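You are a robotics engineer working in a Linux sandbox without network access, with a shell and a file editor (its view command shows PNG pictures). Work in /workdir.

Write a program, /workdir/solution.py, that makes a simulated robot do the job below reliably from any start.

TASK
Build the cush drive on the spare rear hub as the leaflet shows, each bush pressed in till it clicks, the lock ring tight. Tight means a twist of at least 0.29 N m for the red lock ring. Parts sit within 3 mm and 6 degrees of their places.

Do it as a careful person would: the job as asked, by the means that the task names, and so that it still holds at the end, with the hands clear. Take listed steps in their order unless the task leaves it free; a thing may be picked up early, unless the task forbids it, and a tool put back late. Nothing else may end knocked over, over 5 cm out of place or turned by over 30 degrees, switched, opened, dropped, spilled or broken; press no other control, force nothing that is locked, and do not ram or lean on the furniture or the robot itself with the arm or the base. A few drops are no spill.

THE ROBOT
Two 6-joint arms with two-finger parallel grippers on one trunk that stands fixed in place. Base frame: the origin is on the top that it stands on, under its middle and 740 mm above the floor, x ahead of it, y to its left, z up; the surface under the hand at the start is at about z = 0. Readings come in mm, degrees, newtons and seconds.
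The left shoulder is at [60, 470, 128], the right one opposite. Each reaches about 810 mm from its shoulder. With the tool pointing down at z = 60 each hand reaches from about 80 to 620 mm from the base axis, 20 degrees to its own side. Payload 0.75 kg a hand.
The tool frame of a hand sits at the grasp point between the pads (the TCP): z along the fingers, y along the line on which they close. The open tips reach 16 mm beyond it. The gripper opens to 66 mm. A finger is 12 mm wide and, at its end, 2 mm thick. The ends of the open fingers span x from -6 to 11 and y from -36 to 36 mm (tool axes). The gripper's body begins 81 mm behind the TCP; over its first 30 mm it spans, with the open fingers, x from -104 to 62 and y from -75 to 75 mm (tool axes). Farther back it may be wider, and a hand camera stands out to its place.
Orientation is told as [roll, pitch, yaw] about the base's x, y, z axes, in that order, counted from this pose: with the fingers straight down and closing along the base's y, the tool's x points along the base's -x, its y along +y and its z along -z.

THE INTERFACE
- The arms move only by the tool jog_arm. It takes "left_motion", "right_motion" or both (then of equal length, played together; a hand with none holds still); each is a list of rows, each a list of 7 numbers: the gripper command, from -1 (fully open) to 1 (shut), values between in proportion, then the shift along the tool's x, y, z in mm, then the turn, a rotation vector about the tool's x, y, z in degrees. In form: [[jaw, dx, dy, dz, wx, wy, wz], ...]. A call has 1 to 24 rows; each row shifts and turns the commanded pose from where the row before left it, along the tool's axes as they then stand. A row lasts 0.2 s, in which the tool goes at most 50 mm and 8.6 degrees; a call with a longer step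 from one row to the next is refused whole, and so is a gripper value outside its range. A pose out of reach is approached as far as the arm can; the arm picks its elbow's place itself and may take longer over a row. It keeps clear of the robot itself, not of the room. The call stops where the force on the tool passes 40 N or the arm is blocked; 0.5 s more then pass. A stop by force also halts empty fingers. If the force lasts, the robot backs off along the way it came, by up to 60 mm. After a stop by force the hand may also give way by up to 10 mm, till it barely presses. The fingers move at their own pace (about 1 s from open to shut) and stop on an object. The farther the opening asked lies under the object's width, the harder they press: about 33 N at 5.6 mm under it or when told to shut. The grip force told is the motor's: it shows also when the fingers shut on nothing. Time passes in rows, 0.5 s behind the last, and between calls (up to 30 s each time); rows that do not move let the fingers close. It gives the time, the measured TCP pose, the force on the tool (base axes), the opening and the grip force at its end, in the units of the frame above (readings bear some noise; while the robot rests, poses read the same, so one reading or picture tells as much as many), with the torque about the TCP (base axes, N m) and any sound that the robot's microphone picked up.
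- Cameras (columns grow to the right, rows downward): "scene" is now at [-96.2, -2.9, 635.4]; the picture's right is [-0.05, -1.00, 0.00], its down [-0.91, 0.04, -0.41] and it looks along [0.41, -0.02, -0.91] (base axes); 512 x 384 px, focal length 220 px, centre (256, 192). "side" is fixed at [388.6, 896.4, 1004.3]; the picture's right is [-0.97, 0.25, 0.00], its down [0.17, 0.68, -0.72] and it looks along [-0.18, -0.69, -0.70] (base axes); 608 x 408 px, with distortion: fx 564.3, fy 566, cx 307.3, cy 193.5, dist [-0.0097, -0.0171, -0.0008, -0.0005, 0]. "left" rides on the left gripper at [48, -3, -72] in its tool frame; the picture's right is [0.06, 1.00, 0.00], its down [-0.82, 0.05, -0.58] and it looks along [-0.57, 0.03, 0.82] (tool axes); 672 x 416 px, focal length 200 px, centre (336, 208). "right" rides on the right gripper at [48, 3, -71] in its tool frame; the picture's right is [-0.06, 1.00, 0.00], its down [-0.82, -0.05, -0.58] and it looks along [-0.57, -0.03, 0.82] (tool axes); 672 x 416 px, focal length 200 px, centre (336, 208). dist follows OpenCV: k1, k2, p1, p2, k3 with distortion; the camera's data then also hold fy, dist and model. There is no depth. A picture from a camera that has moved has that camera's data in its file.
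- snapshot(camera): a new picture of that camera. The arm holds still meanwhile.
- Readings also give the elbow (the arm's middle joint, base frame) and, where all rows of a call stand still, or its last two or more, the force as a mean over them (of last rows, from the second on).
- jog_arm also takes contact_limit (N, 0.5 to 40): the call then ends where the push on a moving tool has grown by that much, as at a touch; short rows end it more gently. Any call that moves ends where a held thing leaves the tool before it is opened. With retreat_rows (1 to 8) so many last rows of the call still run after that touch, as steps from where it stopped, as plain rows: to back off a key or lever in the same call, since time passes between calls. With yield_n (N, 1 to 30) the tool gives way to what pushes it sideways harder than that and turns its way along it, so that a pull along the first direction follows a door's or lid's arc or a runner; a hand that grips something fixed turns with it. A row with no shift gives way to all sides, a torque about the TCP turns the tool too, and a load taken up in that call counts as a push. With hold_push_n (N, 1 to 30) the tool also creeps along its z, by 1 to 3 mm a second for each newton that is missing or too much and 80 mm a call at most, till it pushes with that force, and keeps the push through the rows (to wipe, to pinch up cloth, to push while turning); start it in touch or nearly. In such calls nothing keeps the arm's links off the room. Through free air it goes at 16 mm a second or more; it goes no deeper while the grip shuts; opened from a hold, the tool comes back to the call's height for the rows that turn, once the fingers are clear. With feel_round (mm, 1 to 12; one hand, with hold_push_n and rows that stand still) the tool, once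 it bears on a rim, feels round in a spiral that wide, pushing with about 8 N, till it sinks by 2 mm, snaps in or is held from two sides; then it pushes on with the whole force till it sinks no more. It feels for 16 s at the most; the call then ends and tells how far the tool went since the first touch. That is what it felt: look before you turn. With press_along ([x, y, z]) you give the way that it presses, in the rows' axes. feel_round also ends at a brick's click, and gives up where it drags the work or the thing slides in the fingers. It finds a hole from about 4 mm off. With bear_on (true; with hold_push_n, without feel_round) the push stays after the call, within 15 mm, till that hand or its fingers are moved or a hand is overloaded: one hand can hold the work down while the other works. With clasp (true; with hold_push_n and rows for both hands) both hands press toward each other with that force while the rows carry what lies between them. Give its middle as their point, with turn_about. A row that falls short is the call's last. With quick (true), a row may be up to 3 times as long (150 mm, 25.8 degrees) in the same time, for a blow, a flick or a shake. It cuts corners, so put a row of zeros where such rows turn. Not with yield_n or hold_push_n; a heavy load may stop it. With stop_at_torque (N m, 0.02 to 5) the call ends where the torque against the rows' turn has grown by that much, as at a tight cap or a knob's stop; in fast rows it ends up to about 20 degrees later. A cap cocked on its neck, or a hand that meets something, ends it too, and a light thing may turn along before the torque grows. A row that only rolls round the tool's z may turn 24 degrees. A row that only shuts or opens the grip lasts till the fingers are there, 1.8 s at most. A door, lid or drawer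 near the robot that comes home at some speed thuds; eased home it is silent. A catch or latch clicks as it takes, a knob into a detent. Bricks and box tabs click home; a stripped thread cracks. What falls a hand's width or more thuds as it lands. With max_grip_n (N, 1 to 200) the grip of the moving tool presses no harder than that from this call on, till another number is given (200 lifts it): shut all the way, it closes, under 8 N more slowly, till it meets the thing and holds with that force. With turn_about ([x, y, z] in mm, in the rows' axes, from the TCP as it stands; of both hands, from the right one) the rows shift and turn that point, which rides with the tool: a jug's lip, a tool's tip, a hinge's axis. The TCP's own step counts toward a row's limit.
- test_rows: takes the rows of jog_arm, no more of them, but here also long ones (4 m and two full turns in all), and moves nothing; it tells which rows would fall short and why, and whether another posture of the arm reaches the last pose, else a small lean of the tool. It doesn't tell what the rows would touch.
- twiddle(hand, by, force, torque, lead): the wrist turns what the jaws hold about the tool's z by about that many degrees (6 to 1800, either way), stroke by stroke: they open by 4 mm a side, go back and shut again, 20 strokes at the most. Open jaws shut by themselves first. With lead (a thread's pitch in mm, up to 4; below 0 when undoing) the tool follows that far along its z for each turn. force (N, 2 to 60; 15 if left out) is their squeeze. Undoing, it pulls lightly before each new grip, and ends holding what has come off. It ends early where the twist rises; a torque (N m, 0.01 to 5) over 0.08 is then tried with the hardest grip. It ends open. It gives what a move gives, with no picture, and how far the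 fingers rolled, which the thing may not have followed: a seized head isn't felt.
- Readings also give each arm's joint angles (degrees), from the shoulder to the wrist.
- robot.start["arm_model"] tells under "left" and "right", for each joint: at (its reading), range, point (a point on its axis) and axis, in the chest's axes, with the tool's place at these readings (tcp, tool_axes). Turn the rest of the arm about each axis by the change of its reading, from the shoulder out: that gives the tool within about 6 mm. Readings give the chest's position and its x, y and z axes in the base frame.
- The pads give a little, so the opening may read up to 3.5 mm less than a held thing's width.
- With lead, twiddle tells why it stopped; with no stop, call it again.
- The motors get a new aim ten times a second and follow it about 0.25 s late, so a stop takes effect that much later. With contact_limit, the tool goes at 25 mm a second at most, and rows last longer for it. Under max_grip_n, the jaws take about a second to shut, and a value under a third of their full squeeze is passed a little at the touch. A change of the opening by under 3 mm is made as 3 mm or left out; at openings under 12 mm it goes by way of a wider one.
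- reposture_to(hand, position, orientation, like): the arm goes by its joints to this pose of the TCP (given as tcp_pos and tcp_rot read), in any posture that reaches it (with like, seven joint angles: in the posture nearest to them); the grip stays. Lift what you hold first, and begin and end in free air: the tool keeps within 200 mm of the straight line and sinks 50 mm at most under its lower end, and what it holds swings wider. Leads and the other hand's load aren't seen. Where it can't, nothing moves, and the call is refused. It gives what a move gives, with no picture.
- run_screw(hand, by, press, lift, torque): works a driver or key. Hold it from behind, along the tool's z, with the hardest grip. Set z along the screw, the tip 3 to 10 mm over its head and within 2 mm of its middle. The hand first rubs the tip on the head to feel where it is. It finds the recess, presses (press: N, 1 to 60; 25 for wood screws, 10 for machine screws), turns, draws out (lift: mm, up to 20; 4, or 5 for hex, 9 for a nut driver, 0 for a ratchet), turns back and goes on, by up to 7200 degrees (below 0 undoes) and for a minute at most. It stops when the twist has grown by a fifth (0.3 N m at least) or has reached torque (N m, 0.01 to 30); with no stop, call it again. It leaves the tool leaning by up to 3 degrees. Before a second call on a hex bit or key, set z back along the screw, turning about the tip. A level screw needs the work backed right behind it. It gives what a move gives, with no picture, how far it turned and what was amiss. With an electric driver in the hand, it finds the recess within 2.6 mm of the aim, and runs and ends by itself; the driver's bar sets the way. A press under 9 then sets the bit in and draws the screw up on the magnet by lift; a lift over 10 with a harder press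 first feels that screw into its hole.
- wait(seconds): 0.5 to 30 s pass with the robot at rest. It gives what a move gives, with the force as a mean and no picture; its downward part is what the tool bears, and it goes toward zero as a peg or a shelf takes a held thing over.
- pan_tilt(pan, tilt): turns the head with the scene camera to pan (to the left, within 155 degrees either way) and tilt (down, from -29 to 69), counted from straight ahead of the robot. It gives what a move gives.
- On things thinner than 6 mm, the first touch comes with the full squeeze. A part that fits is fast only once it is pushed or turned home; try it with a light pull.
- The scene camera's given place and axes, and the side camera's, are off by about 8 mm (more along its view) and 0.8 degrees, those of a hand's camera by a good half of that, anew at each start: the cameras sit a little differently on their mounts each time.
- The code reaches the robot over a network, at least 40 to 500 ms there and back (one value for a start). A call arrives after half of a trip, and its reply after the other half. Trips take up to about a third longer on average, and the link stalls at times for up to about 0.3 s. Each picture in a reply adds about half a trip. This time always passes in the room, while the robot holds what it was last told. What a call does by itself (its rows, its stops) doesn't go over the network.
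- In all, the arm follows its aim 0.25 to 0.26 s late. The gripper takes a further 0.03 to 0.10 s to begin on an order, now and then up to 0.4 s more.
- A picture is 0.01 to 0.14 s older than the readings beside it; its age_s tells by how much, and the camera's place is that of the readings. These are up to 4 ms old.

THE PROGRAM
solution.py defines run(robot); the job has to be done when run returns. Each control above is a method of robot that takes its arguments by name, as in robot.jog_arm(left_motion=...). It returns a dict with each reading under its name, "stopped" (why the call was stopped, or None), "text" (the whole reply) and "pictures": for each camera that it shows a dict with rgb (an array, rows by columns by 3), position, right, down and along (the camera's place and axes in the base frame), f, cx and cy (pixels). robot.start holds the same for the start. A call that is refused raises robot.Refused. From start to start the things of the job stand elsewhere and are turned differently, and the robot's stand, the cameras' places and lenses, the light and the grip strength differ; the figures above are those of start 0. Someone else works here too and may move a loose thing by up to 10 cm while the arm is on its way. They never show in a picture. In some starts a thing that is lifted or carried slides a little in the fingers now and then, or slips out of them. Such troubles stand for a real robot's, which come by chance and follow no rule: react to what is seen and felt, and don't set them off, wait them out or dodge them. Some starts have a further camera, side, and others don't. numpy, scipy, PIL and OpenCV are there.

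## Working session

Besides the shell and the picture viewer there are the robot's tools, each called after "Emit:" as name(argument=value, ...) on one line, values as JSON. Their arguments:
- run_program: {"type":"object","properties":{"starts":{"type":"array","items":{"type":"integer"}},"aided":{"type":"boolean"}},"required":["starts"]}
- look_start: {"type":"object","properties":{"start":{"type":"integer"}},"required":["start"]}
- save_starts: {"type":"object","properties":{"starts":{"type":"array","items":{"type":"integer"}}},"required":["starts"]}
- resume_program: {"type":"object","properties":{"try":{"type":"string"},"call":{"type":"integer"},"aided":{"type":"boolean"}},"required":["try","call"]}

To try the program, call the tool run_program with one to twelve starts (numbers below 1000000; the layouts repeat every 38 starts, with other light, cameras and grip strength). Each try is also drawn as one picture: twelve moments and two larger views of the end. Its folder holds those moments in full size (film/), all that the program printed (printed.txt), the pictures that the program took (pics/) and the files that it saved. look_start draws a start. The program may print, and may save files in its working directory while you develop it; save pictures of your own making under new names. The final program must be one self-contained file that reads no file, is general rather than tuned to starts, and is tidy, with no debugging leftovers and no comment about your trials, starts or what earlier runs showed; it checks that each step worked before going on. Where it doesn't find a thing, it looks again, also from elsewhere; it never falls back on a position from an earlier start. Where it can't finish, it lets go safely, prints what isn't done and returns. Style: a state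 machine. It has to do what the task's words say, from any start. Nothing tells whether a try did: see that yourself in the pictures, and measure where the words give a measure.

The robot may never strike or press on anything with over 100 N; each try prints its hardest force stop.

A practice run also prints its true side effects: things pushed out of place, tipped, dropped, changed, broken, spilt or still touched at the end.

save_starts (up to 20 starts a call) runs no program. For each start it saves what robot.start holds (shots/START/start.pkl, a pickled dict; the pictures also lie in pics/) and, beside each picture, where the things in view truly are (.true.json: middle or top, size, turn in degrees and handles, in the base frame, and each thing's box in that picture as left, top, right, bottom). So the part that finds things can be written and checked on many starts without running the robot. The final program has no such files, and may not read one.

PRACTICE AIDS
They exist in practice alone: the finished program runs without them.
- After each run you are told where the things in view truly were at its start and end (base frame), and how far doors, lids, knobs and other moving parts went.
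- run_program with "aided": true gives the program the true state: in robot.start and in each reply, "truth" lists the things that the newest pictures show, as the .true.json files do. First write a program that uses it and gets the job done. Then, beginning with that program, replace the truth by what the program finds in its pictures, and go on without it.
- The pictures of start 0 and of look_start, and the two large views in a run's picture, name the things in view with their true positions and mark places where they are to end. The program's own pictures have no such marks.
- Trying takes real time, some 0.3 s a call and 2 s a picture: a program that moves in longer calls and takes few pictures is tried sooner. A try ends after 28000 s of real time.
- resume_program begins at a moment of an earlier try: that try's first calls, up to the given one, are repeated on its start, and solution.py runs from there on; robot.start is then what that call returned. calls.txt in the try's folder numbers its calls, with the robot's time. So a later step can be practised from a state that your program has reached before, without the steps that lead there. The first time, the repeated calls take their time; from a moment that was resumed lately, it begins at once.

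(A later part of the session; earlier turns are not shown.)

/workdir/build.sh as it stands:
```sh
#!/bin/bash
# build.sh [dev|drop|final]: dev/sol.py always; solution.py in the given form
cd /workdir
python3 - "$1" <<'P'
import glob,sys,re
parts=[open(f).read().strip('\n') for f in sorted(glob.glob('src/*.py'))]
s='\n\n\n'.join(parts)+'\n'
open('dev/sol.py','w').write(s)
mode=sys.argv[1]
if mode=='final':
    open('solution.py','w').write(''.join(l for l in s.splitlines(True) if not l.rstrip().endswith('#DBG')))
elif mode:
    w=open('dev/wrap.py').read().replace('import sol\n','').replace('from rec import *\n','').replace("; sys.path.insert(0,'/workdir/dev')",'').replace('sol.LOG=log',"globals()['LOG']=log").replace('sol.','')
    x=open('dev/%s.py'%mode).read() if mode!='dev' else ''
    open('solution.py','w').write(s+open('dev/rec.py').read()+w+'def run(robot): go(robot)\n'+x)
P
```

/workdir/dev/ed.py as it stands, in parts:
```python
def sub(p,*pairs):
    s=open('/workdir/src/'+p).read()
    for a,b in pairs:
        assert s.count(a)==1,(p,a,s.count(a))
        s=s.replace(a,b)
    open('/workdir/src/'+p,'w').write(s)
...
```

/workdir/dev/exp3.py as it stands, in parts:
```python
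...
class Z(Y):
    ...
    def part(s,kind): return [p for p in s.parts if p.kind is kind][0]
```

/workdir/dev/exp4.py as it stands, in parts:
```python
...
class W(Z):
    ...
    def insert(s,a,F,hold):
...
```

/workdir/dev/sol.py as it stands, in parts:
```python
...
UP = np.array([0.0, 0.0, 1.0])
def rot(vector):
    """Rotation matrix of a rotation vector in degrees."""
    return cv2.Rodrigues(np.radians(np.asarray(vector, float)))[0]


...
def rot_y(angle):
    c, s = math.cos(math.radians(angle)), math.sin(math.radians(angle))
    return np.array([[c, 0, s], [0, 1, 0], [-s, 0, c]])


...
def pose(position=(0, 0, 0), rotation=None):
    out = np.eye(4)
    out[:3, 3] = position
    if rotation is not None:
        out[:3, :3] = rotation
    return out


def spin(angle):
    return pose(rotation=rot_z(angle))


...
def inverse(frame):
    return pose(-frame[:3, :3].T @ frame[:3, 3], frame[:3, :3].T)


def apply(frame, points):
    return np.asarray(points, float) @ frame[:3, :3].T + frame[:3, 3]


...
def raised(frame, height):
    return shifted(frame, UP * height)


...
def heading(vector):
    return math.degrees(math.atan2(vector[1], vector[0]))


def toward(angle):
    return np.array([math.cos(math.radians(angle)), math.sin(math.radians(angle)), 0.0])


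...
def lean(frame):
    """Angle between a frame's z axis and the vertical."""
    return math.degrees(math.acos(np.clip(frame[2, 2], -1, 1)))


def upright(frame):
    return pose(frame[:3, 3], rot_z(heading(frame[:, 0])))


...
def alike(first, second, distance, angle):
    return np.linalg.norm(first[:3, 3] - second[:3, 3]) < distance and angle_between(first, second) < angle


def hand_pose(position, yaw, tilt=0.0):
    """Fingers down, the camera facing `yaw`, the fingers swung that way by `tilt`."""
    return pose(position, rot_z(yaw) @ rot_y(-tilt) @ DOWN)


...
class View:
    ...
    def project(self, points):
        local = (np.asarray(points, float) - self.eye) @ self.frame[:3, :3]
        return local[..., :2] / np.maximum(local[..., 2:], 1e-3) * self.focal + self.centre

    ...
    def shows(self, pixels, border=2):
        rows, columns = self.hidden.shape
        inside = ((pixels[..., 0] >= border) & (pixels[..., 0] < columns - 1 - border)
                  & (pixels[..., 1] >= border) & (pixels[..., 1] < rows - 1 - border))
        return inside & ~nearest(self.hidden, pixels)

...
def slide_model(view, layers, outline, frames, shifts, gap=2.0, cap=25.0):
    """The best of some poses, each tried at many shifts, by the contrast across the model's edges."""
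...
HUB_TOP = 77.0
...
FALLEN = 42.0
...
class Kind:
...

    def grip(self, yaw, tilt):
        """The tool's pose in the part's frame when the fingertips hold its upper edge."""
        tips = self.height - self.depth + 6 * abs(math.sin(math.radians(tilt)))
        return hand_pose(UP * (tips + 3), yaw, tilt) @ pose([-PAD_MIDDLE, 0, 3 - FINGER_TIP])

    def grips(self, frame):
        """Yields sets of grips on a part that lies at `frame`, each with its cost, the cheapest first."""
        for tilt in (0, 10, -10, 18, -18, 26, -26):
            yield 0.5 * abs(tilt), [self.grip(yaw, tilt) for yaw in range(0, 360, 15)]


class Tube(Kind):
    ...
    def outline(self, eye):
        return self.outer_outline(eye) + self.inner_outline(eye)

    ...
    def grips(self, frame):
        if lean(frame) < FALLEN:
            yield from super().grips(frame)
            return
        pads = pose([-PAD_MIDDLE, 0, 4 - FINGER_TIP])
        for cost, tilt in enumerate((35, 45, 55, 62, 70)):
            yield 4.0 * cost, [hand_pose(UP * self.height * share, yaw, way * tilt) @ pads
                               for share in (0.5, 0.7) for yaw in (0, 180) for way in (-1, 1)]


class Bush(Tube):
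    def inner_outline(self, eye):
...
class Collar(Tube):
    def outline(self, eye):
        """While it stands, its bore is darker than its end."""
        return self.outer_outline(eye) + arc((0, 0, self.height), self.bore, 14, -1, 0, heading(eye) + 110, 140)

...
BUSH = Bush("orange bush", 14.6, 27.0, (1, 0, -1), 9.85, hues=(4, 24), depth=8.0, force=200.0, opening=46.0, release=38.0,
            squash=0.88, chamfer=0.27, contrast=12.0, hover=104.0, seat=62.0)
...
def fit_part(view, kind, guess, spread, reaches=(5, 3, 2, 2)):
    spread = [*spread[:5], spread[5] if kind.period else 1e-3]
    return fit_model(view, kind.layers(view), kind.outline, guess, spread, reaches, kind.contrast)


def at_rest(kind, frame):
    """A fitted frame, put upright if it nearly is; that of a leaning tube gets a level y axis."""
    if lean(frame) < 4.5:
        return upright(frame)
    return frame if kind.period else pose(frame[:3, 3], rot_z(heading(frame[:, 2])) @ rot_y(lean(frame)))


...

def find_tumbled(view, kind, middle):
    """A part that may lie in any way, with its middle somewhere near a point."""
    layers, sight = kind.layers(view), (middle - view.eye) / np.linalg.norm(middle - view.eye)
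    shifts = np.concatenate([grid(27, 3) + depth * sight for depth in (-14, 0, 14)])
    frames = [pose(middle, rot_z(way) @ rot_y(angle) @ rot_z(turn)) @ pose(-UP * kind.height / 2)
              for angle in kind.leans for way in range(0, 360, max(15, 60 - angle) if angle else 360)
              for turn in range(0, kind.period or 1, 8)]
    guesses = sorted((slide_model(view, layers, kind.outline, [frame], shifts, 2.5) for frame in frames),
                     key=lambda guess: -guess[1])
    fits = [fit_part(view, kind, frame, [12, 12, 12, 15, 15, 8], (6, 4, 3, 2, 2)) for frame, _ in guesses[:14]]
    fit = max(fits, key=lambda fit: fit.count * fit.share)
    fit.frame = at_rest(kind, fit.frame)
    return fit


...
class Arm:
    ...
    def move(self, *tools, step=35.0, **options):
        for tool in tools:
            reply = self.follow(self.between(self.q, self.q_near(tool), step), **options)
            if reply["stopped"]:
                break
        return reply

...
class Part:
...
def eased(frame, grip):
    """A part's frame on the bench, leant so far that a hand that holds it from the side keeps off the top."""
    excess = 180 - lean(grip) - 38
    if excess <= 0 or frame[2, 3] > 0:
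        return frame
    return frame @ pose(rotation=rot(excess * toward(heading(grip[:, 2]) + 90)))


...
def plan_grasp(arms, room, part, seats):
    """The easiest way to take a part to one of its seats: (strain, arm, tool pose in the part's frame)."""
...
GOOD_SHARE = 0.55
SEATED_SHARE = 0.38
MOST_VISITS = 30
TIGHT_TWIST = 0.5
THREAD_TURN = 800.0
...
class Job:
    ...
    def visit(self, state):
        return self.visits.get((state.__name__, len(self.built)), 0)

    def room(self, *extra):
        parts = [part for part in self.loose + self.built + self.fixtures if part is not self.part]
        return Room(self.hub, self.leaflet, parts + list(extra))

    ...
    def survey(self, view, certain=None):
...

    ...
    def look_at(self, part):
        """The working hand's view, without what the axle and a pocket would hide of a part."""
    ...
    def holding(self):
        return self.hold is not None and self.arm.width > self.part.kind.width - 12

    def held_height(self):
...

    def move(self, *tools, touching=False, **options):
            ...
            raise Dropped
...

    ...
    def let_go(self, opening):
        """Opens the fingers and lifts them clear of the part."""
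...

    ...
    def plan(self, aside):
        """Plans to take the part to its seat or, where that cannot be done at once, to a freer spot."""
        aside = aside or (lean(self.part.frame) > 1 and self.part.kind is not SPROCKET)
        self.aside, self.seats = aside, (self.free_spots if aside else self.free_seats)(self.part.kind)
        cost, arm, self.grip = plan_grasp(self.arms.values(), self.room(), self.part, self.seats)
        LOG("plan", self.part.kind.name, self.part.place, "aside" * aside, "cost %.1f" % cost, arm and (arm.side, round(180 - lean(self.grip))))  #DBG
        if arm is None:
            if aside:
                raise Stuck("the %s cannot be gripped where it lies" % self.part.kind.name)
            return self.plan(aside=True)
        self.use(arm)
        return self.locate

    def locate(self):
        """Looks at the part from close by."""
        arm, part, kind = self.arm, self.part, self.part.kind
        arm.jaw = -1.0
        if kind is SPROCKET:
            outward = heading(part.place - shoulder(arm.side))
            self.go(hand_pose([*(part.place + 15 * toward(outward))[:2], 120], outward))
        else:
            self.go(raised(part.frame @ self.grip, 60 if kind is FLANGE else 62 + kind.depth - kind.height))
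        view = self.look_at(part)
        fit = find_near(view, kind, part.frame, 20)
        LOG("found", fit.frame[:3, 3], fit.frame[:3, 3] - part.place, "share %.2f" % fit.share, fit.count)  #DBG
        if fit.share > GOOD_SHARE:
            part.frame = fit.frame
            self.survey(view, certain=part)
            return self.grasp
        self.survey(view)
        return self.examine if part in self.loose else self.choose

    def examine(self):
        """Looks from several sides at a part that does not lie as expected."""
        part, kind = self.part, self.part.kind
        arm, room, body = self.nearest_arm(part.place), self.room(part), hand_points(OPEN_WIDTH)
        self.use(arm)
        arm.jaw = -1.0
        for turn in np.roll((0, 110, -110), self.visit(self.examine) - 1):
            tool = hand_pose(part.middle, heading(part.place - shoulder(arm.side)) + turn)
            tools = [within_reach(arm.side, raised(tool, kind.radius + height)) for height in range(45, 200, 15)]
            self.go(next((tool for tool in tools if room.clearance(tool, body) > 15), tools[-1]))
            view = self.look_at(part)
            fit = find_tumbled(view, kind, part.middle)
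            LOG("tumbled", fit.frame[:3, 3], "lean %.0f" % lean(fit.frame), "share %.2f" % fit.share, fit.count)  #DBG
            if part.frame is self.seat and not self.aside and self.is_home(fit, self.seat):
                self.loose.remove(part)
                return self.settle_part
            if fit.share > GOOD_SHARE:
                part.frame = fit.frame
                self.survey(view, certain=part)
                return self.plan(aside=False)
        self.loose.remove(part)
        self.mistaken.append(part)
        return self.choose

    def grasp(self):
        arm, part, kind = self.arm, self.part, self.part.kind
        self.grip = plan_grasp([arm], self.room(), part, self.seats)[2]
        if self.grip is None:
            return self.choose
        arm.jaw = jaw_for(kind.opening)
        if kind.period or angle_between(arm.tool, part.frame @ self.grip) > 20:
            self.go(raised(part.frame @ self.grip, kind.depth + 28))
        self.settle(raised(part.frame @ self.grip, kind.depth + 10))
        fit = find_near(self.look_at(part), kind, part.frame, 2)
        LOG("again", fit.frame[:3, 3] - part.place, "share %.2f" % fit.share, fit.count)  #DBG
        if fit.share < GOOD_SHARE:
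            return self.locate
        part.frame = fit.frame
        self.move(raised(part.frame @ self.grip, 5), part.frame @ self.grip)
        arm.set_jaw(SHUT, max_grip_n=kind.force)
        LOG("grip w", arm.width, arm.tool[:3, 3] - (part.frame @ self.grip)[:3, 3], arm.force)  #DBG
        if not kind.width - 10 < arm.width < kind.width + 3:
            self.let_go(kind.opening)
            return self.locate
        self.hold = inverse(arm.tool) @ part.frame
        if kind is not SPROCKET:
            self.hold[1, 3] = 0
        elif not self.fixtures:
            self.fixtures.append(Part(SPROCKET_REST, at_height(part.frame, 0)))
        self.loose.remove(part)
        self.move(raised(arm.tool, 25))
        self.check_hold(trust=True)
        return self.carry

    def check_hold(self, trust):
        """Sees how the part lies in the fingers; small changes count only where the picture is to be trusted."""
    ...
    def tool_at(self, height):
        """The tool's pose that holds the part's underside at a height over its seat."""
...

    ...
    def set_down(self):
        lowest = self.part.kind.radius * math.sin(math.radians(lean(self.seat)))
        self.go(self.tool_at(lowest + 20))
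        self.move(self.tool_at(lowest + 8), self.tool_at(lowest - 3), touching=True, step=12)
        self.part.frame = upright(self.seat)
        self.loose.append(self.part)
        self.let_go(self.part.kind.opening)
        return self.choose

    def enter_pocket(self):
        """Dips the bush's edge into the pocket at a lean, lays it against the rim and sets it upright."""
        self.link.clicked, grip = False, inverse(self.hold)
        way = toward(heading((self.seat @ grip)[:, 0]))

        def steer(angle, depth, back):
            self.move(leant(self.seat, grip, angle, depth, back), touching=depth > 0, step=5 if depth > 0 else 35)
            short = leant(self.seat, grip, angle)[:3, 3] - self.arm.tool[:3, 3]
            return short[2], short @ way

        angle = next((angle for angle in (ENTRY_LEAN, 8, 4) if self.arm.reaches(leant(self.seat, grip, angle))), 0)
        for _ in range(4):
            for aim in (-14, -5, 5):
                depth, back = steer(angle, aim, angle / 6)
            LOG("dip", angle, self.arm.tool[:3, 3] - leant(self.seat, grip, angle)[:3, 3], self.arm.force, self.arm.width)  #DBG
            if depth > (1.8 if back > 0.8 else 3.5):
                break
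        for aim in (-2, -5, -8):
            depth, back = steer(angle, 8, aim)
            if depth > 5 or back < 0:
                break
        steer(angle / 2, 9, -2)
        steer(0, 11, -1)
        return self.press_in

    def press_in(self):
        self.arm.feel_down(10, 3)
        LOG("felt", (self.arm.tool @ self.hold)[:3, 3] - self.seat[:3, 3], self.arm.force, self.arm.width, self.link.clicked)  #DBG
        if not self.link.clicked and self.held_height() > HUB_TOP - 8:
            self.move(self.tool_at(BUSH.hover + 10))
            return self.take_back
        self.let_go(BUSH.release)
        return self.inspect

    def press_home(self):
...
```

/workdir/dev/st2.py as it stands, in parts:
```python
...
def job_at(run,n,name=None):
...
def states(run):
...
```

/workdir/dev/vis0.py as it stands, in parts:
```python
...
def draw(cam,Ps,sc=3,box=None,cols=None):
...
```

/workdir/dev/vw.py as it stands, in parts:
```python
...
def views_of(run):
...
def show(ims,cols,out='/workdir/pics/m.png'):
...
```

```bash
cd /workdir && cat dev/wrap.py dev/drop.py dev/st2.py dev/ed.py ev lg dev/t58.py dev/t51.py
```

```text
import sys,traceback; sys.path.insert(0,'/workdir/dev')
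import sol
from rec import *
class Rec2(Rec):
    def dump(s,x):
        super().dump(x)
        if x[0] in('cal','start'): s.T=getattr(s,'T',None) or (x[0]=='start' and x[2].get('truth'));return
        r=x[2];n=[l for l in r['text'].split('\n') if l.strip() and not l.startswith(('left','right','chest','head','clock','stops so far'))]
        if x[0]=='snapshot': n=[l for l in n if 'heard' in l]
        if n or r.get('stopped'): s.log('  >>',' | '.join(n).replace('; the commanded pose is now the measured one','').replace(' tool went since the first touch','').replace('it sank and bears again, or is held from two sides','sank')[:200])
def pack(job):
    P=list({id(p):p for p in job.loose+job.built+job.fixtures+job.mistaken+[job.part] if p}.values());ix=lambda p:[id(x) for x in P].index(id(p))
    d={k:v for k,v in vars(job).items() if k in('hub','leaflet','head_error','tight','turned','grip','hold','seat','seats','aside','visits')}
    return dict(d=d,P=[(p.kind.name,p.frame) for p in P],L={k:[ix(p) for p in getattr(job,k)] for k in('loose','built','fixtures','mistaken')},part=job.part and [ix(job.part)],
        arm=job.arm and job.arm.side,arms={s:{k:v for k,v in vars(a).items() if k!='link'} for s,a in job.arms.items()},reply={k:v for k,v in job.link.reply.items() if k!='pictures'},clicked=job.link.clicked)
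def unpack(job,run,n,name=None):
    f=open('/workdir/runs/%s/states.pkl'%run,'rb');S=[]
    while f.peek(1): S.append(pickle.load(f))
    _,name,s=[x for x in S if x[0]==n and name in(None,x[1])][0]
    K={k.name:k for k in sol.ORDER+[sol.SPROCKET_REST]};P=[sol.Part(K[k],F) for k,F in s['P']]
    vars(job).update(s['d']);vars(job).update({k:[P[i] for i in v] for k,v in s['L'].items()})
    job.part=s['part'] and P[s['part'][0]];job.arm=s['arm'] and job.arms[s['arm']];job.link.reply=s['reply'];job.link.clicked=s['clicked']
    for k,a in job.arms.items(): vars(a).update(s['arms'][k])
    return name
def go(robot,replay=None,restore=None,then=None):
    robot=Rec2(robot,replay);last=[None];sf=open('states.pkl','wb')
    if restore:
        robot.start=pickle.load(open('/workdir/runs/%s/calls.pkl'%restore[0],'rb'))[2];robot.f.seek(0);robot.f.truncate();robot.dump(('start',{},robot.start));robot.last={}
    def log(*a):
        if isinstance(a[0],tuple): robot.dump(a[0]);return
        if a[0]=='map':
            last[0]=a;return
        if last[0]: robot.log(*last[0]);last[0]=None
        robot.log(*a)
        if a[0]=='==': pickle.dump((robot.n,a[1],pack(job)),sf);sf.flush()
        if a[0] in('free','sits','ring','tumbled','again') and job.part and robot.last.get('truth'):
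            w={'sprocket':'quick','red lock ring':'lock'}.get(job.part.kind.name,job.part.kind.name.split()[-1]);p=job.arm.tool[:3,3]
            t=sorted([t for t in robot.last['truth'] if w in t['name']],key=lambda t:np.linalg.norm(t['centre']-p))
            if t:
                F=job.arm.tool@job.hold if job.hold is not None else job.seat if a[0] in('sits','ring') else job.part.frame
                robot.log('  TRUE-belief',t[0]['centre']-sol.apply(F,[0,0,job.part.kind.height/2]),'tilt',t[0]['tilt'],'vs %.1f'%sol.lean(F))
    sol.LOG=log;job=sol.Job(robot)
    if restore:
        name=unpack(job,*restore);job.find_hub=getattr(job,then or name);robot.dump(('cal',{s:a.errors for s,a in job.arms.items()},job.hub))
    try: job.run()
    except Exception: robot.log(traceback.format_exc());raise
import random
DROPS=None
_go=Job.go
def _go2(self,goal):
    global DROPS
    if DROPS is None:
        random.seed(SEED+int(10*self.link.robot.start['left_tcp_pos'][0]));DROPS=set(random.sample(WHICH,HOWMANY))
    k=len(self.built)
    if self.hold is None or self.aside or k not in DROPS: return _go(self,goal)
    DROPS.discard(k);arm=self.arm
    body=np.concatenate([hand_points(arm.width),load_points(self.part.kind,self.hold)])
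    way=plan_way(arm,self.room(),goal,body);q=[arm.q]+[arm.q_near(t) for t in way]
    route=[x for a,b in zip(q,q[1:]) if np.abs(a-b).max()>.5 for x in arm.between(a,b,35)]
    n=max(1,int(len(route)*random.uniform(*FRAC)));rows=[];aim=arm.aim
    for i,x in enumerate(route[:n+2]):
        if i>=n-1: arm.jaw=-1.
        rows+=arm.rows_to(aim,x);aim=x
    arm.send(rows+arm.still(2));arm.aim=aim;arm.set_jaw(SHUT)
    LOG('INJECT',self.part.kind.name,n,len(route),arm.tool[:3,3])
    raise Dropped
Job.go=_go2
SEED,WHICH,HOWMANY,FRAC=1,range(10),5,(.2,.7)
from vw import *
import wrap as W,sol
def job_at(run,n,name=None):
    class R: Refused=KeyError;start=pickle.load(open('/workdir/runs/%s/calls.pkl'%run,'rb'))[2]
    j=Job(R());W.unpack(j,run,n,name);return j
def states(run):
    f=open('/workdir/runs/%s/states.pkl'%run,'rb');S=[]
    while f.peek(1): S.append(pickle.load(f)[:2])
    return S
def sub(p,*pairs):
    s=open('/workdir/src/'+p).read()
    for a,b in pairs:
        assert s.count(a)==1,(p,a,s.count(a))
        s=s.replace(a,b)
    open('/workdir/src/'+p,'w').write(s)
def method(p,name,text):
    import re
    s=open('/workdir/src/'+p).read()
    m=re.search(r'^( *)def %s\(.*?\n(?=\n+(?:\1|)\S|\Z)'%name,s,re.S|re.M)
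    assert m,name
    open('/workdir/src/'+p,'w').write(s[:m.start()]+text.strip('\n')+'\n'+s[m.end():])
#!/usr/bin/env python3
import re,sys,glob
for f in sorted(glob.glob('/workdir/runs/%s*/log.txt'%sys.argv[1]),key=lambda f:(len(f),f)):
    T=open(f).read();L=T.split('\n');o=[]
    for l in L:
        m=re.match(r'\[(\d+)\] (?:== )?(search|examine|take_back|recover|back_off|INJECT|SLID|find_hub)( \d+)?',l)
        if m and m.group(1)!='0': o.append('%s%s@%s'%(m.group(2)[:6],(m.group(3) or '').strip(),m.group(1)))
        if ' aside ' in l: o.append('aside@'+l.split()[0])
        if 'left the tool' in l: o.append('LEFT'+l.split()[0])
        m=re.search(r'heard: ([^|]*)',l)
        if m and m.group(1).strip()!='snap': o.append(m.group(1).strip()+l.split()[0])
    tw=re.findall(r'\] twist .*\] (\S+) \S+',T);rz=re.findall(r'\] ring \[.*?(\S+) *\]',T)
    print(f.split('/')[3][9:],'snaps',len(re.findall('heard:[^|\n]*snap',T)),'press',T.count('== press_home'),'lower',T.count('== lower'),'twist',*tw[-3:],'z',*rz,'turn',sum(map(int,re.findall(r'stroke (\d+)',T))),*o,'CRASH'*('Traceback' in T))
#!/bin/bash
cat /workdir/runs/$1/log.txt | sed 's/  */ /g; s/\[ /[/g; s/ \]/]/g'
from st2 import *
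ims=[]
for d in sorted(sum([glob.glob('/workdir/runs/%s*'%a) for a in sys.argv[1:]],[])):
    run=os.path.basename(d);V,hub,C=views_of(run);S=states(run)
    for (n,name),(n2,_) in zip(S,S[1:]+[(9999,'')]):
        if name!='examine': continue
        j=job_at(run,n,name);kind=j.part.kind
        for m in [k for k in V if n<k<=n2][:3]:
            v=V[m];j.arm=j.arms[v.side];j.arm.look=lambda:v;v=j.look_at(j.part);t0=time.time()
            f=find_tumbled(v,kind,j.part.middle);w={'sprocket':'quick','red lock ring':'lock'}.get(kind.name,kind.name.split()[-1])
            t=min([t for t in v.truth or [] if w in t['name']],key=lambda t:np.linalg.norm(t['centre']-j.part.middle),default=None)
            print(run,m,w,'%.2f'%f.share,f.count,'lean %.0f'%lean(f.frame),t and (t['tilt'],np.round(t['centre']-Part(kind,f.frame).middle)),'%.1fs'%(time.time()-t0))
            ims.append(draw(v,[(f.frame,kind.outline(apply(inverse(f.frame),v.eye)),(0,255,0))],j.part.middle,60,2))
show(ims,6)
import re,sys,glob,numpy as np
for f in sorted(glob.glob('/workdir/runs/%s*/log.txt'%sys.argv[1])):
    L=open(f).read().split('\n');o=f.split('/')[3][9:]
    for i,l in enumerate(L):
        if '== enter_pocket' in l:
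            o+=' |'
            for m in L[i+1:i+30]:
                g=re.search(r'dip (\S+) \[(.*?)\]',m)
                if g: o+=' d%.0f%s'%(float(g.group(2).split()[2]),'' if float(g.group(1))==12 else '(a%s)'%g.group(1))
                g=re.search(r'mv z(\S+)',m)
                if g: z=float(g.group(1))
                g=re.search(r'felt \[(.*?)\] \[.*?\] (\S+) (\w)',m)
                if g: o+=' z%.0f f%.0f%s'%(z,float(g.group(1).split()[2]),g.group(3));break
    print(o)
```

```bash
cd /workdir && export OMP_NUM_THREADS=1 && python3 dev/t51.py 035; python3 dev/t51.py 036; ls runs | tail -30; cat dev/peck.py
```

```text
38 | d-6 z66 f-1T | d-4 z65 f-1T | d-5 z67 f-1T | d-2 z68 f-1T | d-7 z65 f-1T
39 | d-6 z64 f-0T | d-6 z65 f-1T | d-5 z63 f-1T | d-4 z62 f-2T | d-6 z66 f-0F
40 | d-5 z66 f-1T | d-5 z65 f-1T | d-5 z68 f-1T | d-4 z68 f2F | d-6 z65 f-1T
41 | d-5 z66 f-1T | d-1 d-5 z69 f-1T | d-5 z65 f-1T | d-4 z65 f-0T | d-3 z68 f-2T
42 | d-5 z64 f1F | d-4 z66 f-1T | d-5 z65 f-1F | d-3 z69 f0F | d-2 z75 f1F
43 | d-5 z72 f1F | d-6 z65 f-1T | d-6 z64 f-1T | d-6 z64 f-1T | d-3 z72 f0F
44 | d-5 z63 f0F | d-5 z67 f0F | d-5 z67 f-0T | d-5 z70 f-1T | d-5 z65 f-1T
45 | d-5 z65 f1F | d-5 z67 f0F | d-6 z68 f1F | d-4 z65 f-0T | d-2 z76 f11F | d-2 z66 f1F
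46 | d-4 z67 f0F | d-5 z65 f0F | d-3 z77 f14F | d-5 z70 f-0T | d-0 d-1 d-5 z70 f1F | d-2 z69 f1F
48 | d-5 z67 f-1T | d-6 z65 f-1T | d-7 z64 f-2T | d-7 z65 f-3F | d-6 z65 f-1F
11 | d-6 z71 f5F | d-5 z68 f-1T | d-4 z75 f8F | d-5 z66 f0F | d-4 z67 f-1F | d-5 z66 f0F
12 | d-4 z66 f-1T | d-5 z69 f-2F | d-5 z64 f-1T | d-5 z66 f2F | d-6 z67 f-1T
13 | d-5 z64 f-1T | d-4 z66 f-1F | d-5 z66 f-1T | d-4 z72 f1F | d-5 z72 f7F
14 | d-6 z64 f-1T | d-5 z67 f-0T | d-5 z74 f5F
15 | d-7 z65 f-1T | d-5 z65 f-1T | d-6 z67 f-2T | d-4 z64 f-1T
9 | d-5 z65 f0F
029_start21
029_start22
029_start23
029_start24
029_start25
029_start26
029_start27
030_start20
031_start20
032_start20
033_start20
034_start20
035_start38
035_start39
035_start40
035_start41
035_start42
035_start43
035_start44
035_start45
035_start46
035_start48
036_start11
036_start12
036_start13
036_start14
036_start15
036_start9
037_start14
038_start11
SETS={'A':[(12,-14,2),(12,-5,2),(12,5,2),(12,8,-2),(6,9,-2),(0,11,-1)],
'B':[(12,-14,2),(12,-5,2),(12,4.5,2),(11,4,-2),(6,5,-2),(2,8,-1),(0,11,-.5)],
'C':[(9,-14,1.7),(9,-5,1.7),(9,4.5,1.7),(8,5,-2),(4,7,-1.5),(0,11,-.5)],
'D':[(12,-14,2),(12,-5,2),(12,4.5,2),(11,3,-3),(7,3.5,-3),(5,8,-2),(0,11,-.5)]}
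def trial(self):
    arm=self.arm;self.link.clicked=False;res={k:[] for k in SETS}
    for name in 'BCDA'*5:
        grip=inverse(self.hold);ax=rot_z(heading((self.seat@grip)[:,0]));o=[]
        for a,dep,b in SETS[name]:
            self.move(leant(self.seat,grip,a,dep,b),touching=dep>0,step=5 if dep>0 else 35)
            if dep>0: o.append(np.round((arm.tool[:3,3]-leant(self.seat,grip,a)[:3,3])@ax,1))
        LOG('try',name,*o,np.round(self.hold[:3,3],1));res[name].append(round(-o[-1][2]))
        if self.link.clicked: break
        self.move(self.tool_at(104),touching=True);self.hold=find_held(arm.look(),BUSH,self.hold).frame
    LOG('RES',res)
Job.trial=trial
CASES=[('036_start13',293),('036_start14',143),('036_start11',233)]
def run(robot):
    c=min(CASES,key=lambda c:abs(float([l for l in open('/workdir/runs/%s/calls.txt'%c[0]) if l.startswith('%d '%c[1])][0].split()[1])-robot.start.get('clock',robot.wait(seconds=.5)['clock'])))
    go(robot,restore=c,then='trial')
```

```bash
cd /workdir && export OMP_NUM_THREADS=1 && cat dev/vw.py; ./lg 036_start13 | tail -42; ./lg 036_start14 | tail -22
```

```text
import sys,glob,os; sys.path.insert(0,'/workdir/dev')
from sol import *
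from rec import *
class L_: pass
def views_of(run):
    C=load(run);link=L_();link.reply=C[0][2]
    arms={s:Arm(link,s) for s in ('left','right')}
    cal=[c for c in C if c[0]=='cal'][-1]
    for s in arms: arms[s].errors=cal[1][s]
    d=sorted(glob.glob(f'/workdir/runs/{run}*'))[-1]
    out={};last=C[0][2];n=0
    for name,kw,r in C[1:]:
        if name=='cal': continue
        n+=1
        if name=='snapshot':
            s=kw['camera']
            if s not in arms: out[n]=View(r['pictures'][s]);out[n].side=s;out[n].truth=r.get('truth');continue
            a=arms[s];link.reply=last;link.picture=lambda c:r['pictures'][c]
            v=a.look();v.w=last[s+'_gripper_width'];v.side=s;v.truth=r.get('truth');v.arm=a;out[n]=v
        elif 'left_tcp_pos' in r: last=r
    return out,cal[2],C
def draw(v,items,centre=None,half=90,sc=4,gamma=.7):
    """items: (frame,edges,colour)"""
    im=(255*(v.rgb/255.)**gamma).astype(np.uint8)
    c=np.round(v.project(centre)).astype(int);x0=int(np.clip(c[0]-half,0,im.shape[1]-2*half));y0=int(np.clip(c[1]-half,0,im.shape[0]-2*half))
    im=cv2.resize(im[y0:y0+2*half,x0:x0+2*half],None,fx=sc,fy=sc,interpolation=cv2.INTER_CUBIC)
    for T,e,col in items:
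        px=v.project(apply(T,e.points if hasattr(e,'points') else e));ok=v.shows(px)
        for p,k in zip(px,ok):
            q=(p-[x0,y0]+.5)*sc-.5
            if k: cv2.circle(im,(int(round(q[0])),int(round(q[1]))),1,col,-1)
    return cv2.rotate(im,cv2.ROTATE_180) if v.side in('left','right') else im
def show(ims,cols,out='/workdir/pics/m.png'):
    h=max(i.shape[0] for i in ims);w=max(i.shape[1] for i in ims);rows=-(-len(ims)//cols)
    M=np.zeros((rows*h,cols*w,3),np.uint8)
    for k,i in enumerate(ims):
        r,c=divmod(k,cols);M[r*h:r*h+i.shape[0],c*w:c*w+i.shape[1]]=i
    cv2.imwrite(out,M[...,::-1])
def rect(v,c,z,half,step,g=10):
    im=v.from_above(v.rgb,(c[0]-half,c[1]-half),(c[0]+half,c[1]+half),z,step).copy()
    im=(255*(im/255.)**.7).astype(np.uint8)
    for r in np.arange(g,half,g): cv2.circle(im,(int(half/step),)*2,int(round(r/step)),(0,255,255),1,cv2.LINE_AA)
    return im
[272] == locate 4 t=391
[275] mv z74.2 [-0.51 -0.31 -4.31] [0.4 2.3 1.6] w66.1
[276] found [144.76 15.82 0.93] [-0.78 -3.32 0.93] share 0.89 86
[276] map spr(331,-178) rin(305,-303) bus(145,16) spa(160,328) fla(378,210) col(151,-77)
[276] == grasp 4 t=399
[279] mv z72.0 [0.86 -0.08 0.05] [1. 1. 3.1] w46.1
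[281] mv z52.5 [-0.25 -0.16 -1.44] [0.7 1.8 2.2] w46.1
[282] again [-0.75 0.1 -0.85] share 0.98 96
[284] mv z35.3 [0.59 -0.43 0.22] [-0.2 0.6 2.6] w46.1
[285] grip w 24.5 [0.5 -0.63 -1.99] [0.7 -3.5 1.1]
[286] mv z25.8 [-0.77 -1.11 0.7] [1.7 -0.2 -4.6] w24.5
[287] held [0. -0.02 0.39] [0. -0.96 0.] share 0.96 79
[287] free [-0.13 -0.02 0.82] [-0.01 -0.71 0.11] share 0.99 81
[287] TRUE-belief [2.37 -0.05 0.71] tilt 0 vs 0.2
[287] == carry 4 t=413
[287] seat [289.05 -21.2 62.] cost 8.4
[292] mv z106.9 [-0.48 0.74 2.92] [6.6 11.8 2.3] w24.5
[293] held [0.35 0.05 0.4] [-0.08 1.16 -0.01] share 0.93 76
[293] free [0.19 0.04 0.79] [-0.09 1.36 -0.01] share 0.93 76
[293] TRUE-belief [2.31 -0.67 0.59] tilt 0 vs 0.5
[293] == enter_pocket 4 t=425
[294] mv z94.3 [1.3 -1.19 0.28] [4.8 10. 0.6] w24.5
[295] mv z83.3 [0.48 0.75 -1.72] [0.6 1.3 2.1] w25.7
[296] mv z75.2 [-0.01 -0.19 0.18] [2.5 1.7 9.2] w28.1
[296] dip 12.0 [-0.22 1.8 -4.82] [2.5 1.7 9.2] 28.1
[297] mv z72.9 [0.22 0.87 0.8] [6.2 13.5 -1.7] w27.9
[298] mv z72.2 [0.56 -0.81 2.62] [-5.6 -11.7 4.6] w27.7
[299] mv z72.0 [1.23 -3.69 6.02] [-6.6 -17.2 5.8] w27.4
[299] == press_in 4 t=432
[300] >> the right: [-1.9, 1.8, -3.4]
[301] felt [0.18 -3.04 6.57] [6.6 -3.7 -4.5] 26.8 False
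[304] mv z133.3 [-8.28 1.46 1.35] [-0.1 0.3 -4.7] w38.0
[304] == inspect 4 t=454
[305] mv z144.4 [0.31 0.24 1.11] [-0.2 -0.3 -4.4] w65.9
[306] sits orange bush [-1.64 -0.24 1.34] lean 0.3 share 0.24 22
[306] TRUE-belief [-0.05 -1.8 9.5] tilt 12 vs 0.0
[306] == examine 4 t=456
[309] mv z149.8 [-0.42 0.32 -0.29] [5.9 12.5 0.9] w65.9
[310] tumbled [291.69 -7.3 68.93] lean 70 share 0.60 18
[310] map spr(331,-178) rin(305,-303) spa(160,328) fla(378,212) col(151,-77) bus(292,-7)
[310] plan orange bush [291.69 -7.3 68.93] aside cost inf None
[313] mv z248.3 [-1.36 -1.91 -1.75] [0.9 0.8 -4.5] w65.9
[144] mv z96.7 [-0.62 -1.09 2.64] [2.7 -11.5 0.6] w24.3
[145] mv z85.8 [-0.06 0.26 0.76] [3.2 -10.4 0.9] w26.1
[146] mv z75.2 [-0.99 -0.49 0.17] [-0.2 -2.5 5.9] w27.9
[146] dip 12.0 [0.33 -1.99 -4.83] [-0.2 -2.5 5.9] 27.9
[147] mv z72.9 [-0.83 -0.85 0.87] [2.9 -13.2 0.4] w27.6
[148] mv z71.8 [-2.39 0.23 2.26] [-4.4 11. 1.2] w27.3
[149] mv z73.6 [-3.55 1.16 7.58] [-6.3 18.2 7.8] w27.3
[149] == press_in 2 t=229
[150] >> the left: [2.9, -1.2, -6.5] | stopped in row 3 (left hand): sank
[150] felt [-1.12 0.27 5.09] [0.6 -4.4 2.4] 26.7 False
[153] mv z140.2 [-1.15 0.96 7.76] [0.2 -1.1 -4.6] w37.8
[153] == inspect 2 t=244
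[154] mv z150.9 [0.13 0.14 0.7] [-1.1 0.2 -4.] w65.7
[155] sits orange bush [-0.83 1.42 6.9] lean 1.6 share 0.75 69
[155] TRUE-belief [2.76 0.85 6.5] tilt 6 vs 0.0
[155] == examine 2 t=245
[158] mv z250.2 [-1.09 0.59 0.25] [4.8 -0.7 4.3] w65.7
[161] mv z180.5 [0.37 3.25 0.36] [3. 12.2 1.7] w65.7
[162] tumbled [188.48 -28.18 71.55] lean 103 share 0.65 13
[162] map spr(316,-313) rin(185,-321) bus(414,-55) bus(392,4) spa(105,-42) fla(343,163) col(19,-276) bus(188,-28)
[162] plan orange bush [188.48 -28.18 71.55] aside cost inf None
[165] mv z248.8 [-0.07 -0.27 -1.18] [1.2 -0.3 -4.] w65.7
```

```bash
cd /workdir && export OMP_NUM_THREADS=1 && cat > dev/t59.py <<'E'
from st2 import *
ims=[]
for run,n,ms in (('036_start13',306,(306,310)),('036_start14',155,(155,162))):
    V,hub,C=views_of(run);j=job_at(run,n,'examine');kind=BUSH
    for m in ms:
        v=V[m];j.arm=j.arms[v.side];j.arm.look=lambda:v;v=j.look_at(j.part)
        t=min([t for t in v.truth if 'bush' in t['name']],key=lambda t:np.linalg.norm(t['centre']-j.part.middle))
        for dz in (0,5,10,15):
            f=fit_part(v,kind,raised(j.seat,dz),[3,3,6,10,10,1],(6,4,3,2,2))
            print(run,m,dz,'%.2f'%f.share,f.count,'%.0f'%lean(f.frame),t['tilt'],np.round(t['centre']-Part(kind,f.frame).middle,1))
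            if dz==10: ims.append(draw(v,[(f.frame,kind.outline(apply(inverse(f.frame),v.eye)),(0,255,0))],j.part.middle,60,3))
show(ims,4)
E
cd dev && ../build.sh && python3 t59.py
```

```text
036_start13 306 0 0.94 77 11 12 [ 1.9 -0.2 -0.9]
036_start13 306 5 0.93 76 11 12 [ 1.9 -0.2 -0.9]
036_start13 306 10 0.93 77 11 12 [ 1.9 -0.2 -1. ]
036_start13 306 15 0.26 25 5 12 [  1.2   1.3 -14. ]
036_start13 310 0 0.98 81 12 12 [ 2.  -0.3 -1.2]
036_start13 310 5 0.98 81 12 12 [ 2.  -0.3 -1.3]
036_start13 310 10 0.97 78 10 12 [ 2.2  0.  -1.4]
036_start13 310 15 0.32 31 7 12 [  3.    0.9 -15.8]
036_start14 155 0 0.94 76 8 6 [ 3.5 -0.3 -2.2]
036_start14 155 5 0.95 77 8 6 [ 3.5 -0.3 -2.3]
036_start14 155 10 0.96 77 8 6 [ 3.5 -0.3 -2.2]
036_start14 155 15 0.36 35 3 6 [  3.8  -0.7 -14.7]
036_start14 162 0 0.94 73 4 6 [ 3.2 -0.4  0.2]
036_start14 162 5 0.94 73 4 6 [ 3.3 -0.3 -0. ]
036_start14 162 10 0.94 72 4 6 [ 3.3 -0.3 -0. ]
036_start14 162 15 0.92 71 4 6 [ 3.4 -0.1 -0.5]
```

View /workdir/pics/m.png

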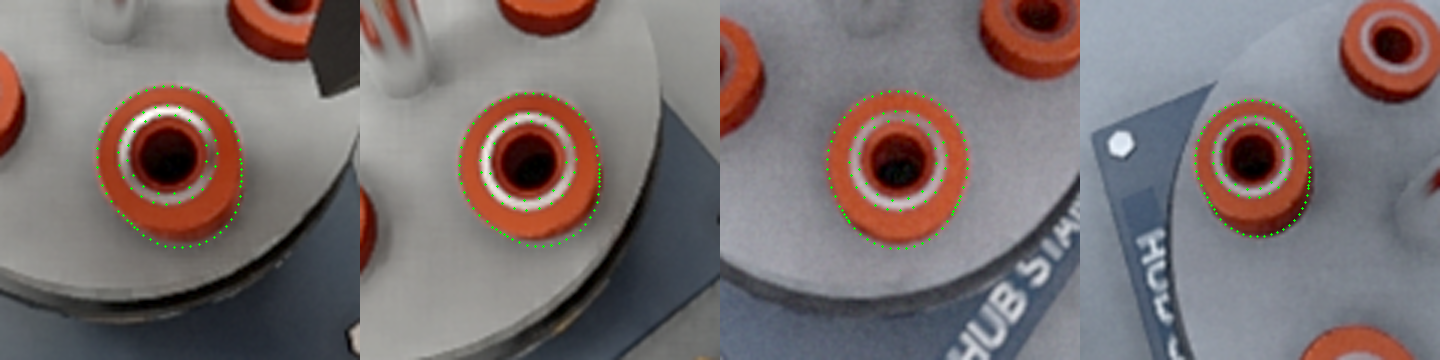

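```bash
cd /workdir && export OMP_NUM_THREADS=1 && grep -h "TRUE-belief" runs/036_*/log.txt | grep -o "tilt [0-9]* vs [0-9]*" | awk '$2>20||$4>20' | sort | uniq -c; cat > dev/t60.py <<'E'
from st2 import *
ims=[]
for run in ('036_start9','036_start11','036_start12','036_start15'):
    V,hub,C=views_of(run)
    for m,v in V.items():
        if v.side=='scene': continue
        for t in v.truth or []:
            if 'bush' in t['name'] and t['tilt']>45 and np.linalg.norm(t['centre']-v.eye)<150 and v.shows(v.project(t['centre'])):
                ims.append(draw(v,[],t['centre'],50,2));print(run,m,t['tilt'],end='; ')
show(ims[:28],7)
E
cd dev && python3 t60.py
```

```text
      4 tilt 179 vs 0
     10 tilt 180 vs 0
      1 tilt 23 vs 0
      1 tilt 90 vs 88
      3 tilt 90 vs 89
      2 tilt 90 vs 90
036_start9 240 90; 036_start11 97 90; 036_start11 101 90; 036_start11 107 90; 036_start11 116 90; 036_start11 121 90; 036_start11 318 90; 036_start11 322 90; 036_start11 326 90; 036_start11 339 90; 036_start11 344 90; 036_start11 364 179; 036_start11 368 180; 036_start11 392 180; 036_start11 464 90; 036_start11 468 90; 036_start12 180 90; 036_start12 184 90; 036_start12 188 90; 036_start12 191 90; 036_start12 196 90; 036_start12 303 180; 036_start12 306 180; 036_start12 311 180; 036_start12 317 179; 036_start12 329 180; 036_start12 356 180; 036_start15 177 90; 036_start15 181 90; 036_start15 185 90; 036_start15 188 90; 036_start15 193 90; 
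```

View /workdir/pics/m.png

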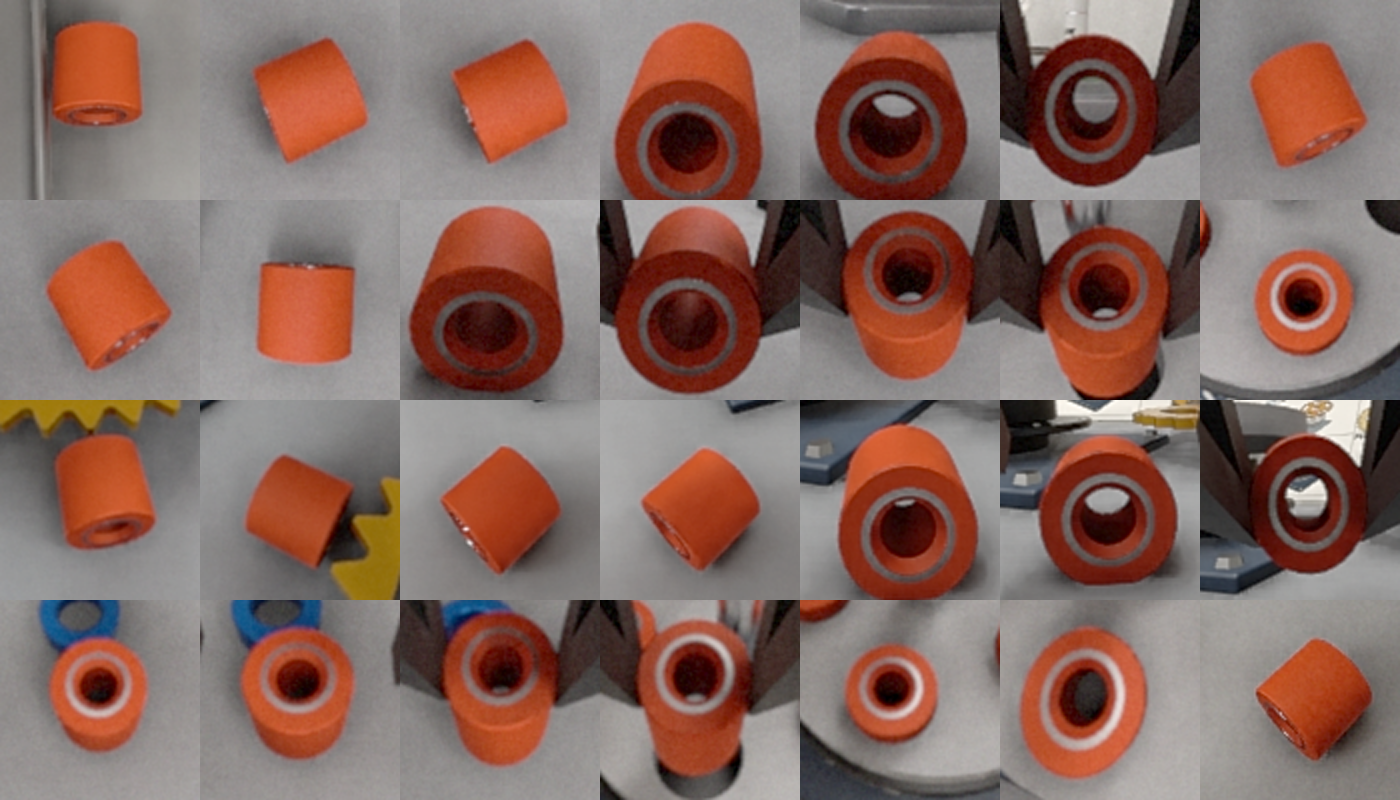

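```bash
cd /workdir/dev && export OMP_NUM_THREADS=1 && cat > /tmp/e1.py <<'E'
import sys;sys.path.insert(0,'/workdir/dev')
from ed import *
sub('b_x_parts.py',
('''    def grip(self, yaw, tilt):
''','''    def same_frames(self, frame):
        """The frames that fit a part which lies at `frame` equally well."""
        return [frame]

    def span(self, grip):
        """How far apart the part keeps the fingers."""
        return self.height if abs(grip[2, 1]) > 0.7 else self.width

    def grip(self, yaw, tilt):
'''),
('''    def grips(self, frame):
        if lean(frame) < FALLEN:
''','''    def same_frames(self, frame):
        return [frame, frame @ pose(UP * self.height, rot_y(180))][:1 if lean(frame) < FALLEN else 2]

    def grips(self, frame):
        """A lying tube is taken at a slant, to be stood up; failing that from above, to be laid somewhere freer."""
        if lean(frame) < FALLEN:
'''),
('''                               for share in (0.5, 0.7) for yaw in (0, 180) for way in (-1, 1)]
''','''                               for share in (0.5, 0.7) for yaw in (0, 180) for way in (-1, 1)]
        yield 40.0, [hand_pose(UP * self.height / 2, yaw, 90) @ spin(turn) @ pads
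                     for yaw in (0, 15, -15, 165, 180, 195) for turn in (0, 90, 180, 270)]
'''),
('''def find_tumbled(view, kind, middle):
    """A part that may lie in any way, with its middle somewhere near a point."""
    layers, sight''','''def find_tumbled(view, kind, guess):
    """A part that may lie in any way, somewhere near a guess."""
    middle = apply(guess, UP * kind.height / 2)
    layers, sight'''),
('''    guesses = sorted((slide_model(view, layers, kind.outline, [frame], shifts, 2.5) for frame in frames),
                     key=lambda guess: -guess[1])
    fits = [fit_part(view, kind, frame, [12, 12, 12, 15, 15, 8], (6, 4, 3, 2, 2)) for frame, _ in guesses[:14]]
''','''    ranked = sorted((slide_model(view, layers, kind.outline, [frame], shifts, 2.5) for frame in frames),
                    key=lambda match: -match[1])
    guesses = [guess, raised(guess, 10)] + [frame for frame, _ in ranked[:14]]
    fits = [fit_part(view, kind, frame, [12, 12, 12, 15, 15, 8], (6, 4, 3, 2, 2)) for frame in guesses]
'''))
sub('d_room.py',
('''    excess = 180 - lean(grip) - 38
    if excess <= 0 or frame[2, 3] > 0:
        return frame
    return frame @ pose(rotation=rot(excess * toward(heading(grip[:, 2]) + 90)))
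''','''    slant = 180 - lean(grip)
    if slant <= 38 or frame[2, 3] > 0:
        return frame
    return frame @ pose(rotation=rot((slant - 38 if slant < 79 else 90) * toward(heading(grip[:, 2]) + 90)))
'''))
sub('f_job.py',
('''SEATED_SHARE = 0.38
''','''SEATED_SHARE = 0.38
LEAST_MATCHES = 24
'''),
('''        return self.hold is not None and self.arm.width > self.part.kind.width - 12
''','''        return self.hold is not None and self.arm.width > 0.6 * self.part.kind.span(self.grip)
'''),
('''        cost, arm, self.grip = plan_grasp(self.arms.values(), self.room(), self.part, self.seats)
''','''        plans = [(*plan_grasp(self.arms.values(), self.room(), Part(self.part.kind, frame), self.seats), frame)
                 for frame in self.part.kind.same_frames(self.part.frame)]
        cost, arm, self.grip, self.part.frame = min(plans, key=lambda plan: plan[0])
'''),
('find_tumbled(view, kind, part.middle)','find_tumbled(view, kind, part.frame)'),
('''            if fit.share > GOOD_SHARE:
                part.frame = fit.frame
                self.survey(view, certain=part)
                return self.plan''','''            if fit.share > GOOD_SHARE and fit.count >= LEAST_MATCHES:
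                part.frame = fit.frame
                self.survey(view, certain=part)
                return self.plan'''),
('''        if not kind.width - 10 < arm.width < kind.width + 3:
''','''        if not -9 < arm.width - kind.span(self.grip) < 3:
'''),
('''            self.hold[1, 3] = 0
''','''            self.hold[1, 3] -= apply(self.hold, UP * kind.height / 2)[1]
'''),
('''        self.part.frame = upright(self.seat)
''','''        self.part.frame = upright(self.seat) if lean(self.seat) < FALLEN else at_rest(self.part.kind, raised(self.seat, lowest))
'''),
('''            for aim in (-14, -5, 5):
''','''            for aim in (-14, -5, 4.5):
'''),
('''        for aim in (-2, -5, -8):
            depth, back = steer(angle, 8, aim)
            if depth > 5 or back < 0:
                break
        steer(angle / 2, 9, -2)
        steer(0, 11, -1)
        return self.press_in
''','''        for share, aim, back in ((0.92, 4.2, -2), (0.5, 5.2, -1.8), (0.17, 8.2, -0.8), (0, 11, -0.4)):
            depth = steer(share * angle, aim, back)[0]
        return self.press_in if depth > 7 or self.visit(self.enter_pocket) % 3 != 1 else self.withdraw
'''),
('''        if not self.link.clicked and self.held_height() > HUB_TOP - 8:
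            self.move(self.tool_at(BUSH.hover + 10))
            return self.take_back
        self.let_go(BUSH.release)
        return self.inspect
''','''        if not self.link.clicked and self.held_height() > BUSH.seat + 3.7:
            return self.withdraw
        self.let_go(BUSH.release)
        return self.inspect

    def withdraw(self):
        """Draws back a bush that sticks, to enter it again or to grip it anew."""
        before = self.hold
        self.move(raised(self.arm.tool, 12), self.tool_at(BUSH.hover + 5))
        self.check_hold(trust=True)
        return self.carry if self.visit(self.withdraw) % 3 and alike(before, self.hold, 4, 9) else self.take_back
'''))
E
python3 /tmp/e1.py && ../build.sh && grep -h "grip w" ../runs/03[56]*/log.txt | awk '{print int($4)}' | sort -n | uniq -c | tr '\n' ';'; cat > t61.py <<'E'
from st2 import *
import sol
sol.LOG=lambda *a:print('   ',*a) if a[0] in('plan','tumbled') else None
np.set_printoptions(precision=1,suppress=True)
for d in sorted(sum([glob.glob('/workdir/runs/%s*'%a) for a in sys.argv[1:]],[])):
    run=os.path.basename(d);V,hub,C=views_of(run);S=states(run)
    for (n,name),(n2,_) in zip(S,S[1:]+[(9999,'')]):
        if name!='examine': continue
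        j=job_at(run,n,name);kind=j.part.kind
        for m in [k for k in V if n<k<=n2][:3]:
            v=V[m];j.arm=j.arms[v.side];j.arm.look=lambda:v;v=j.look_at(j.part);t0=time.time()
            f=find_tumbled(v,kind,j.part.frame);print(run,m,'%.2f'%f.share,f.count,'%.0f'%lean(f.frame))
            if f.share>.55 and f.count>=24:
                j.part.frame=f.frame;j.use=lambda a:None;t0=time.time()
                try: j.plan(False)
                except Stuck as e: print(e)
                print('    %.1fs'%(time.time()-t0),'span',j.grip is not None and kind.span(j.grip));break
E
python3 t61.py 036
```

```text
     10 22;     30 23;     34 24;     28 25;      3 26;      1 27;     12 28;      1 29;      5 30;      4 31;      5 42;      6 43;      5 55;      5 56;      4 57;036_start11 101 0.91 53 88
    plan orange bush [166.8 297.2  12.1] aside cost 2.9 ('left', 35)
    0.0s span 29.2
036_start11 161 0.87 67 6
    plan orange bush [220.   57.1  70.6] aside cost 0.5 ('left', 0)
    0.0s span 29.2
036_start11 322 0.90 52 89
    plan orange bush [304.7 376.6  12.9] aside cost 11.7 ('left', 55)
    0.1s span 29.2
036_start11 468 0.83 48 96
    plan orange bush [ 329.9 -132.4   11.5] aside cost 28.6 ('right', 70)
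    0.1s span 29.2
036_start12 184 0.90 52 90
    plan orange bush [ 177.4 -112.4   11.2] aside cost 4.1 ('right', 35)
    0.0s span 29.2
036_start12 555 0.90 47 89
    plan red lock ring [ 217.8 -378.7   27.1] aside cost 2.8 ('right', 35)
    0.1s span 57.2
036_start13 118 0.83 48 89
    plan orange bush [227.8 244.2  11.9] aside cost 14.5 ('left', 62)
    0.0s span 29.2
036_start13 310 0.94 78 12
    plan orange bush [289.3 -21.2  73.1] aside cost 6.9 ('right', 0)
    0.1s span 29.2
036_start14 162 0.94 72 0
    plan orange bush [201.7 -36.5  68.4]  cost 6.1 ('left', 0)
    0.1s span 29.2
036_start15 181 0.91 53 89
    plan orange bush [ 129.5 -331.8   12.3] aside cost 6.9 ('right', 45)
    0.1s span 29.2
036_start9 240 0.93 54 90
    plan orange bush [431.8 364.7  11.7] aside cost inf None
the orange bush cannot be gripped where it lies
    0.0s span False
```

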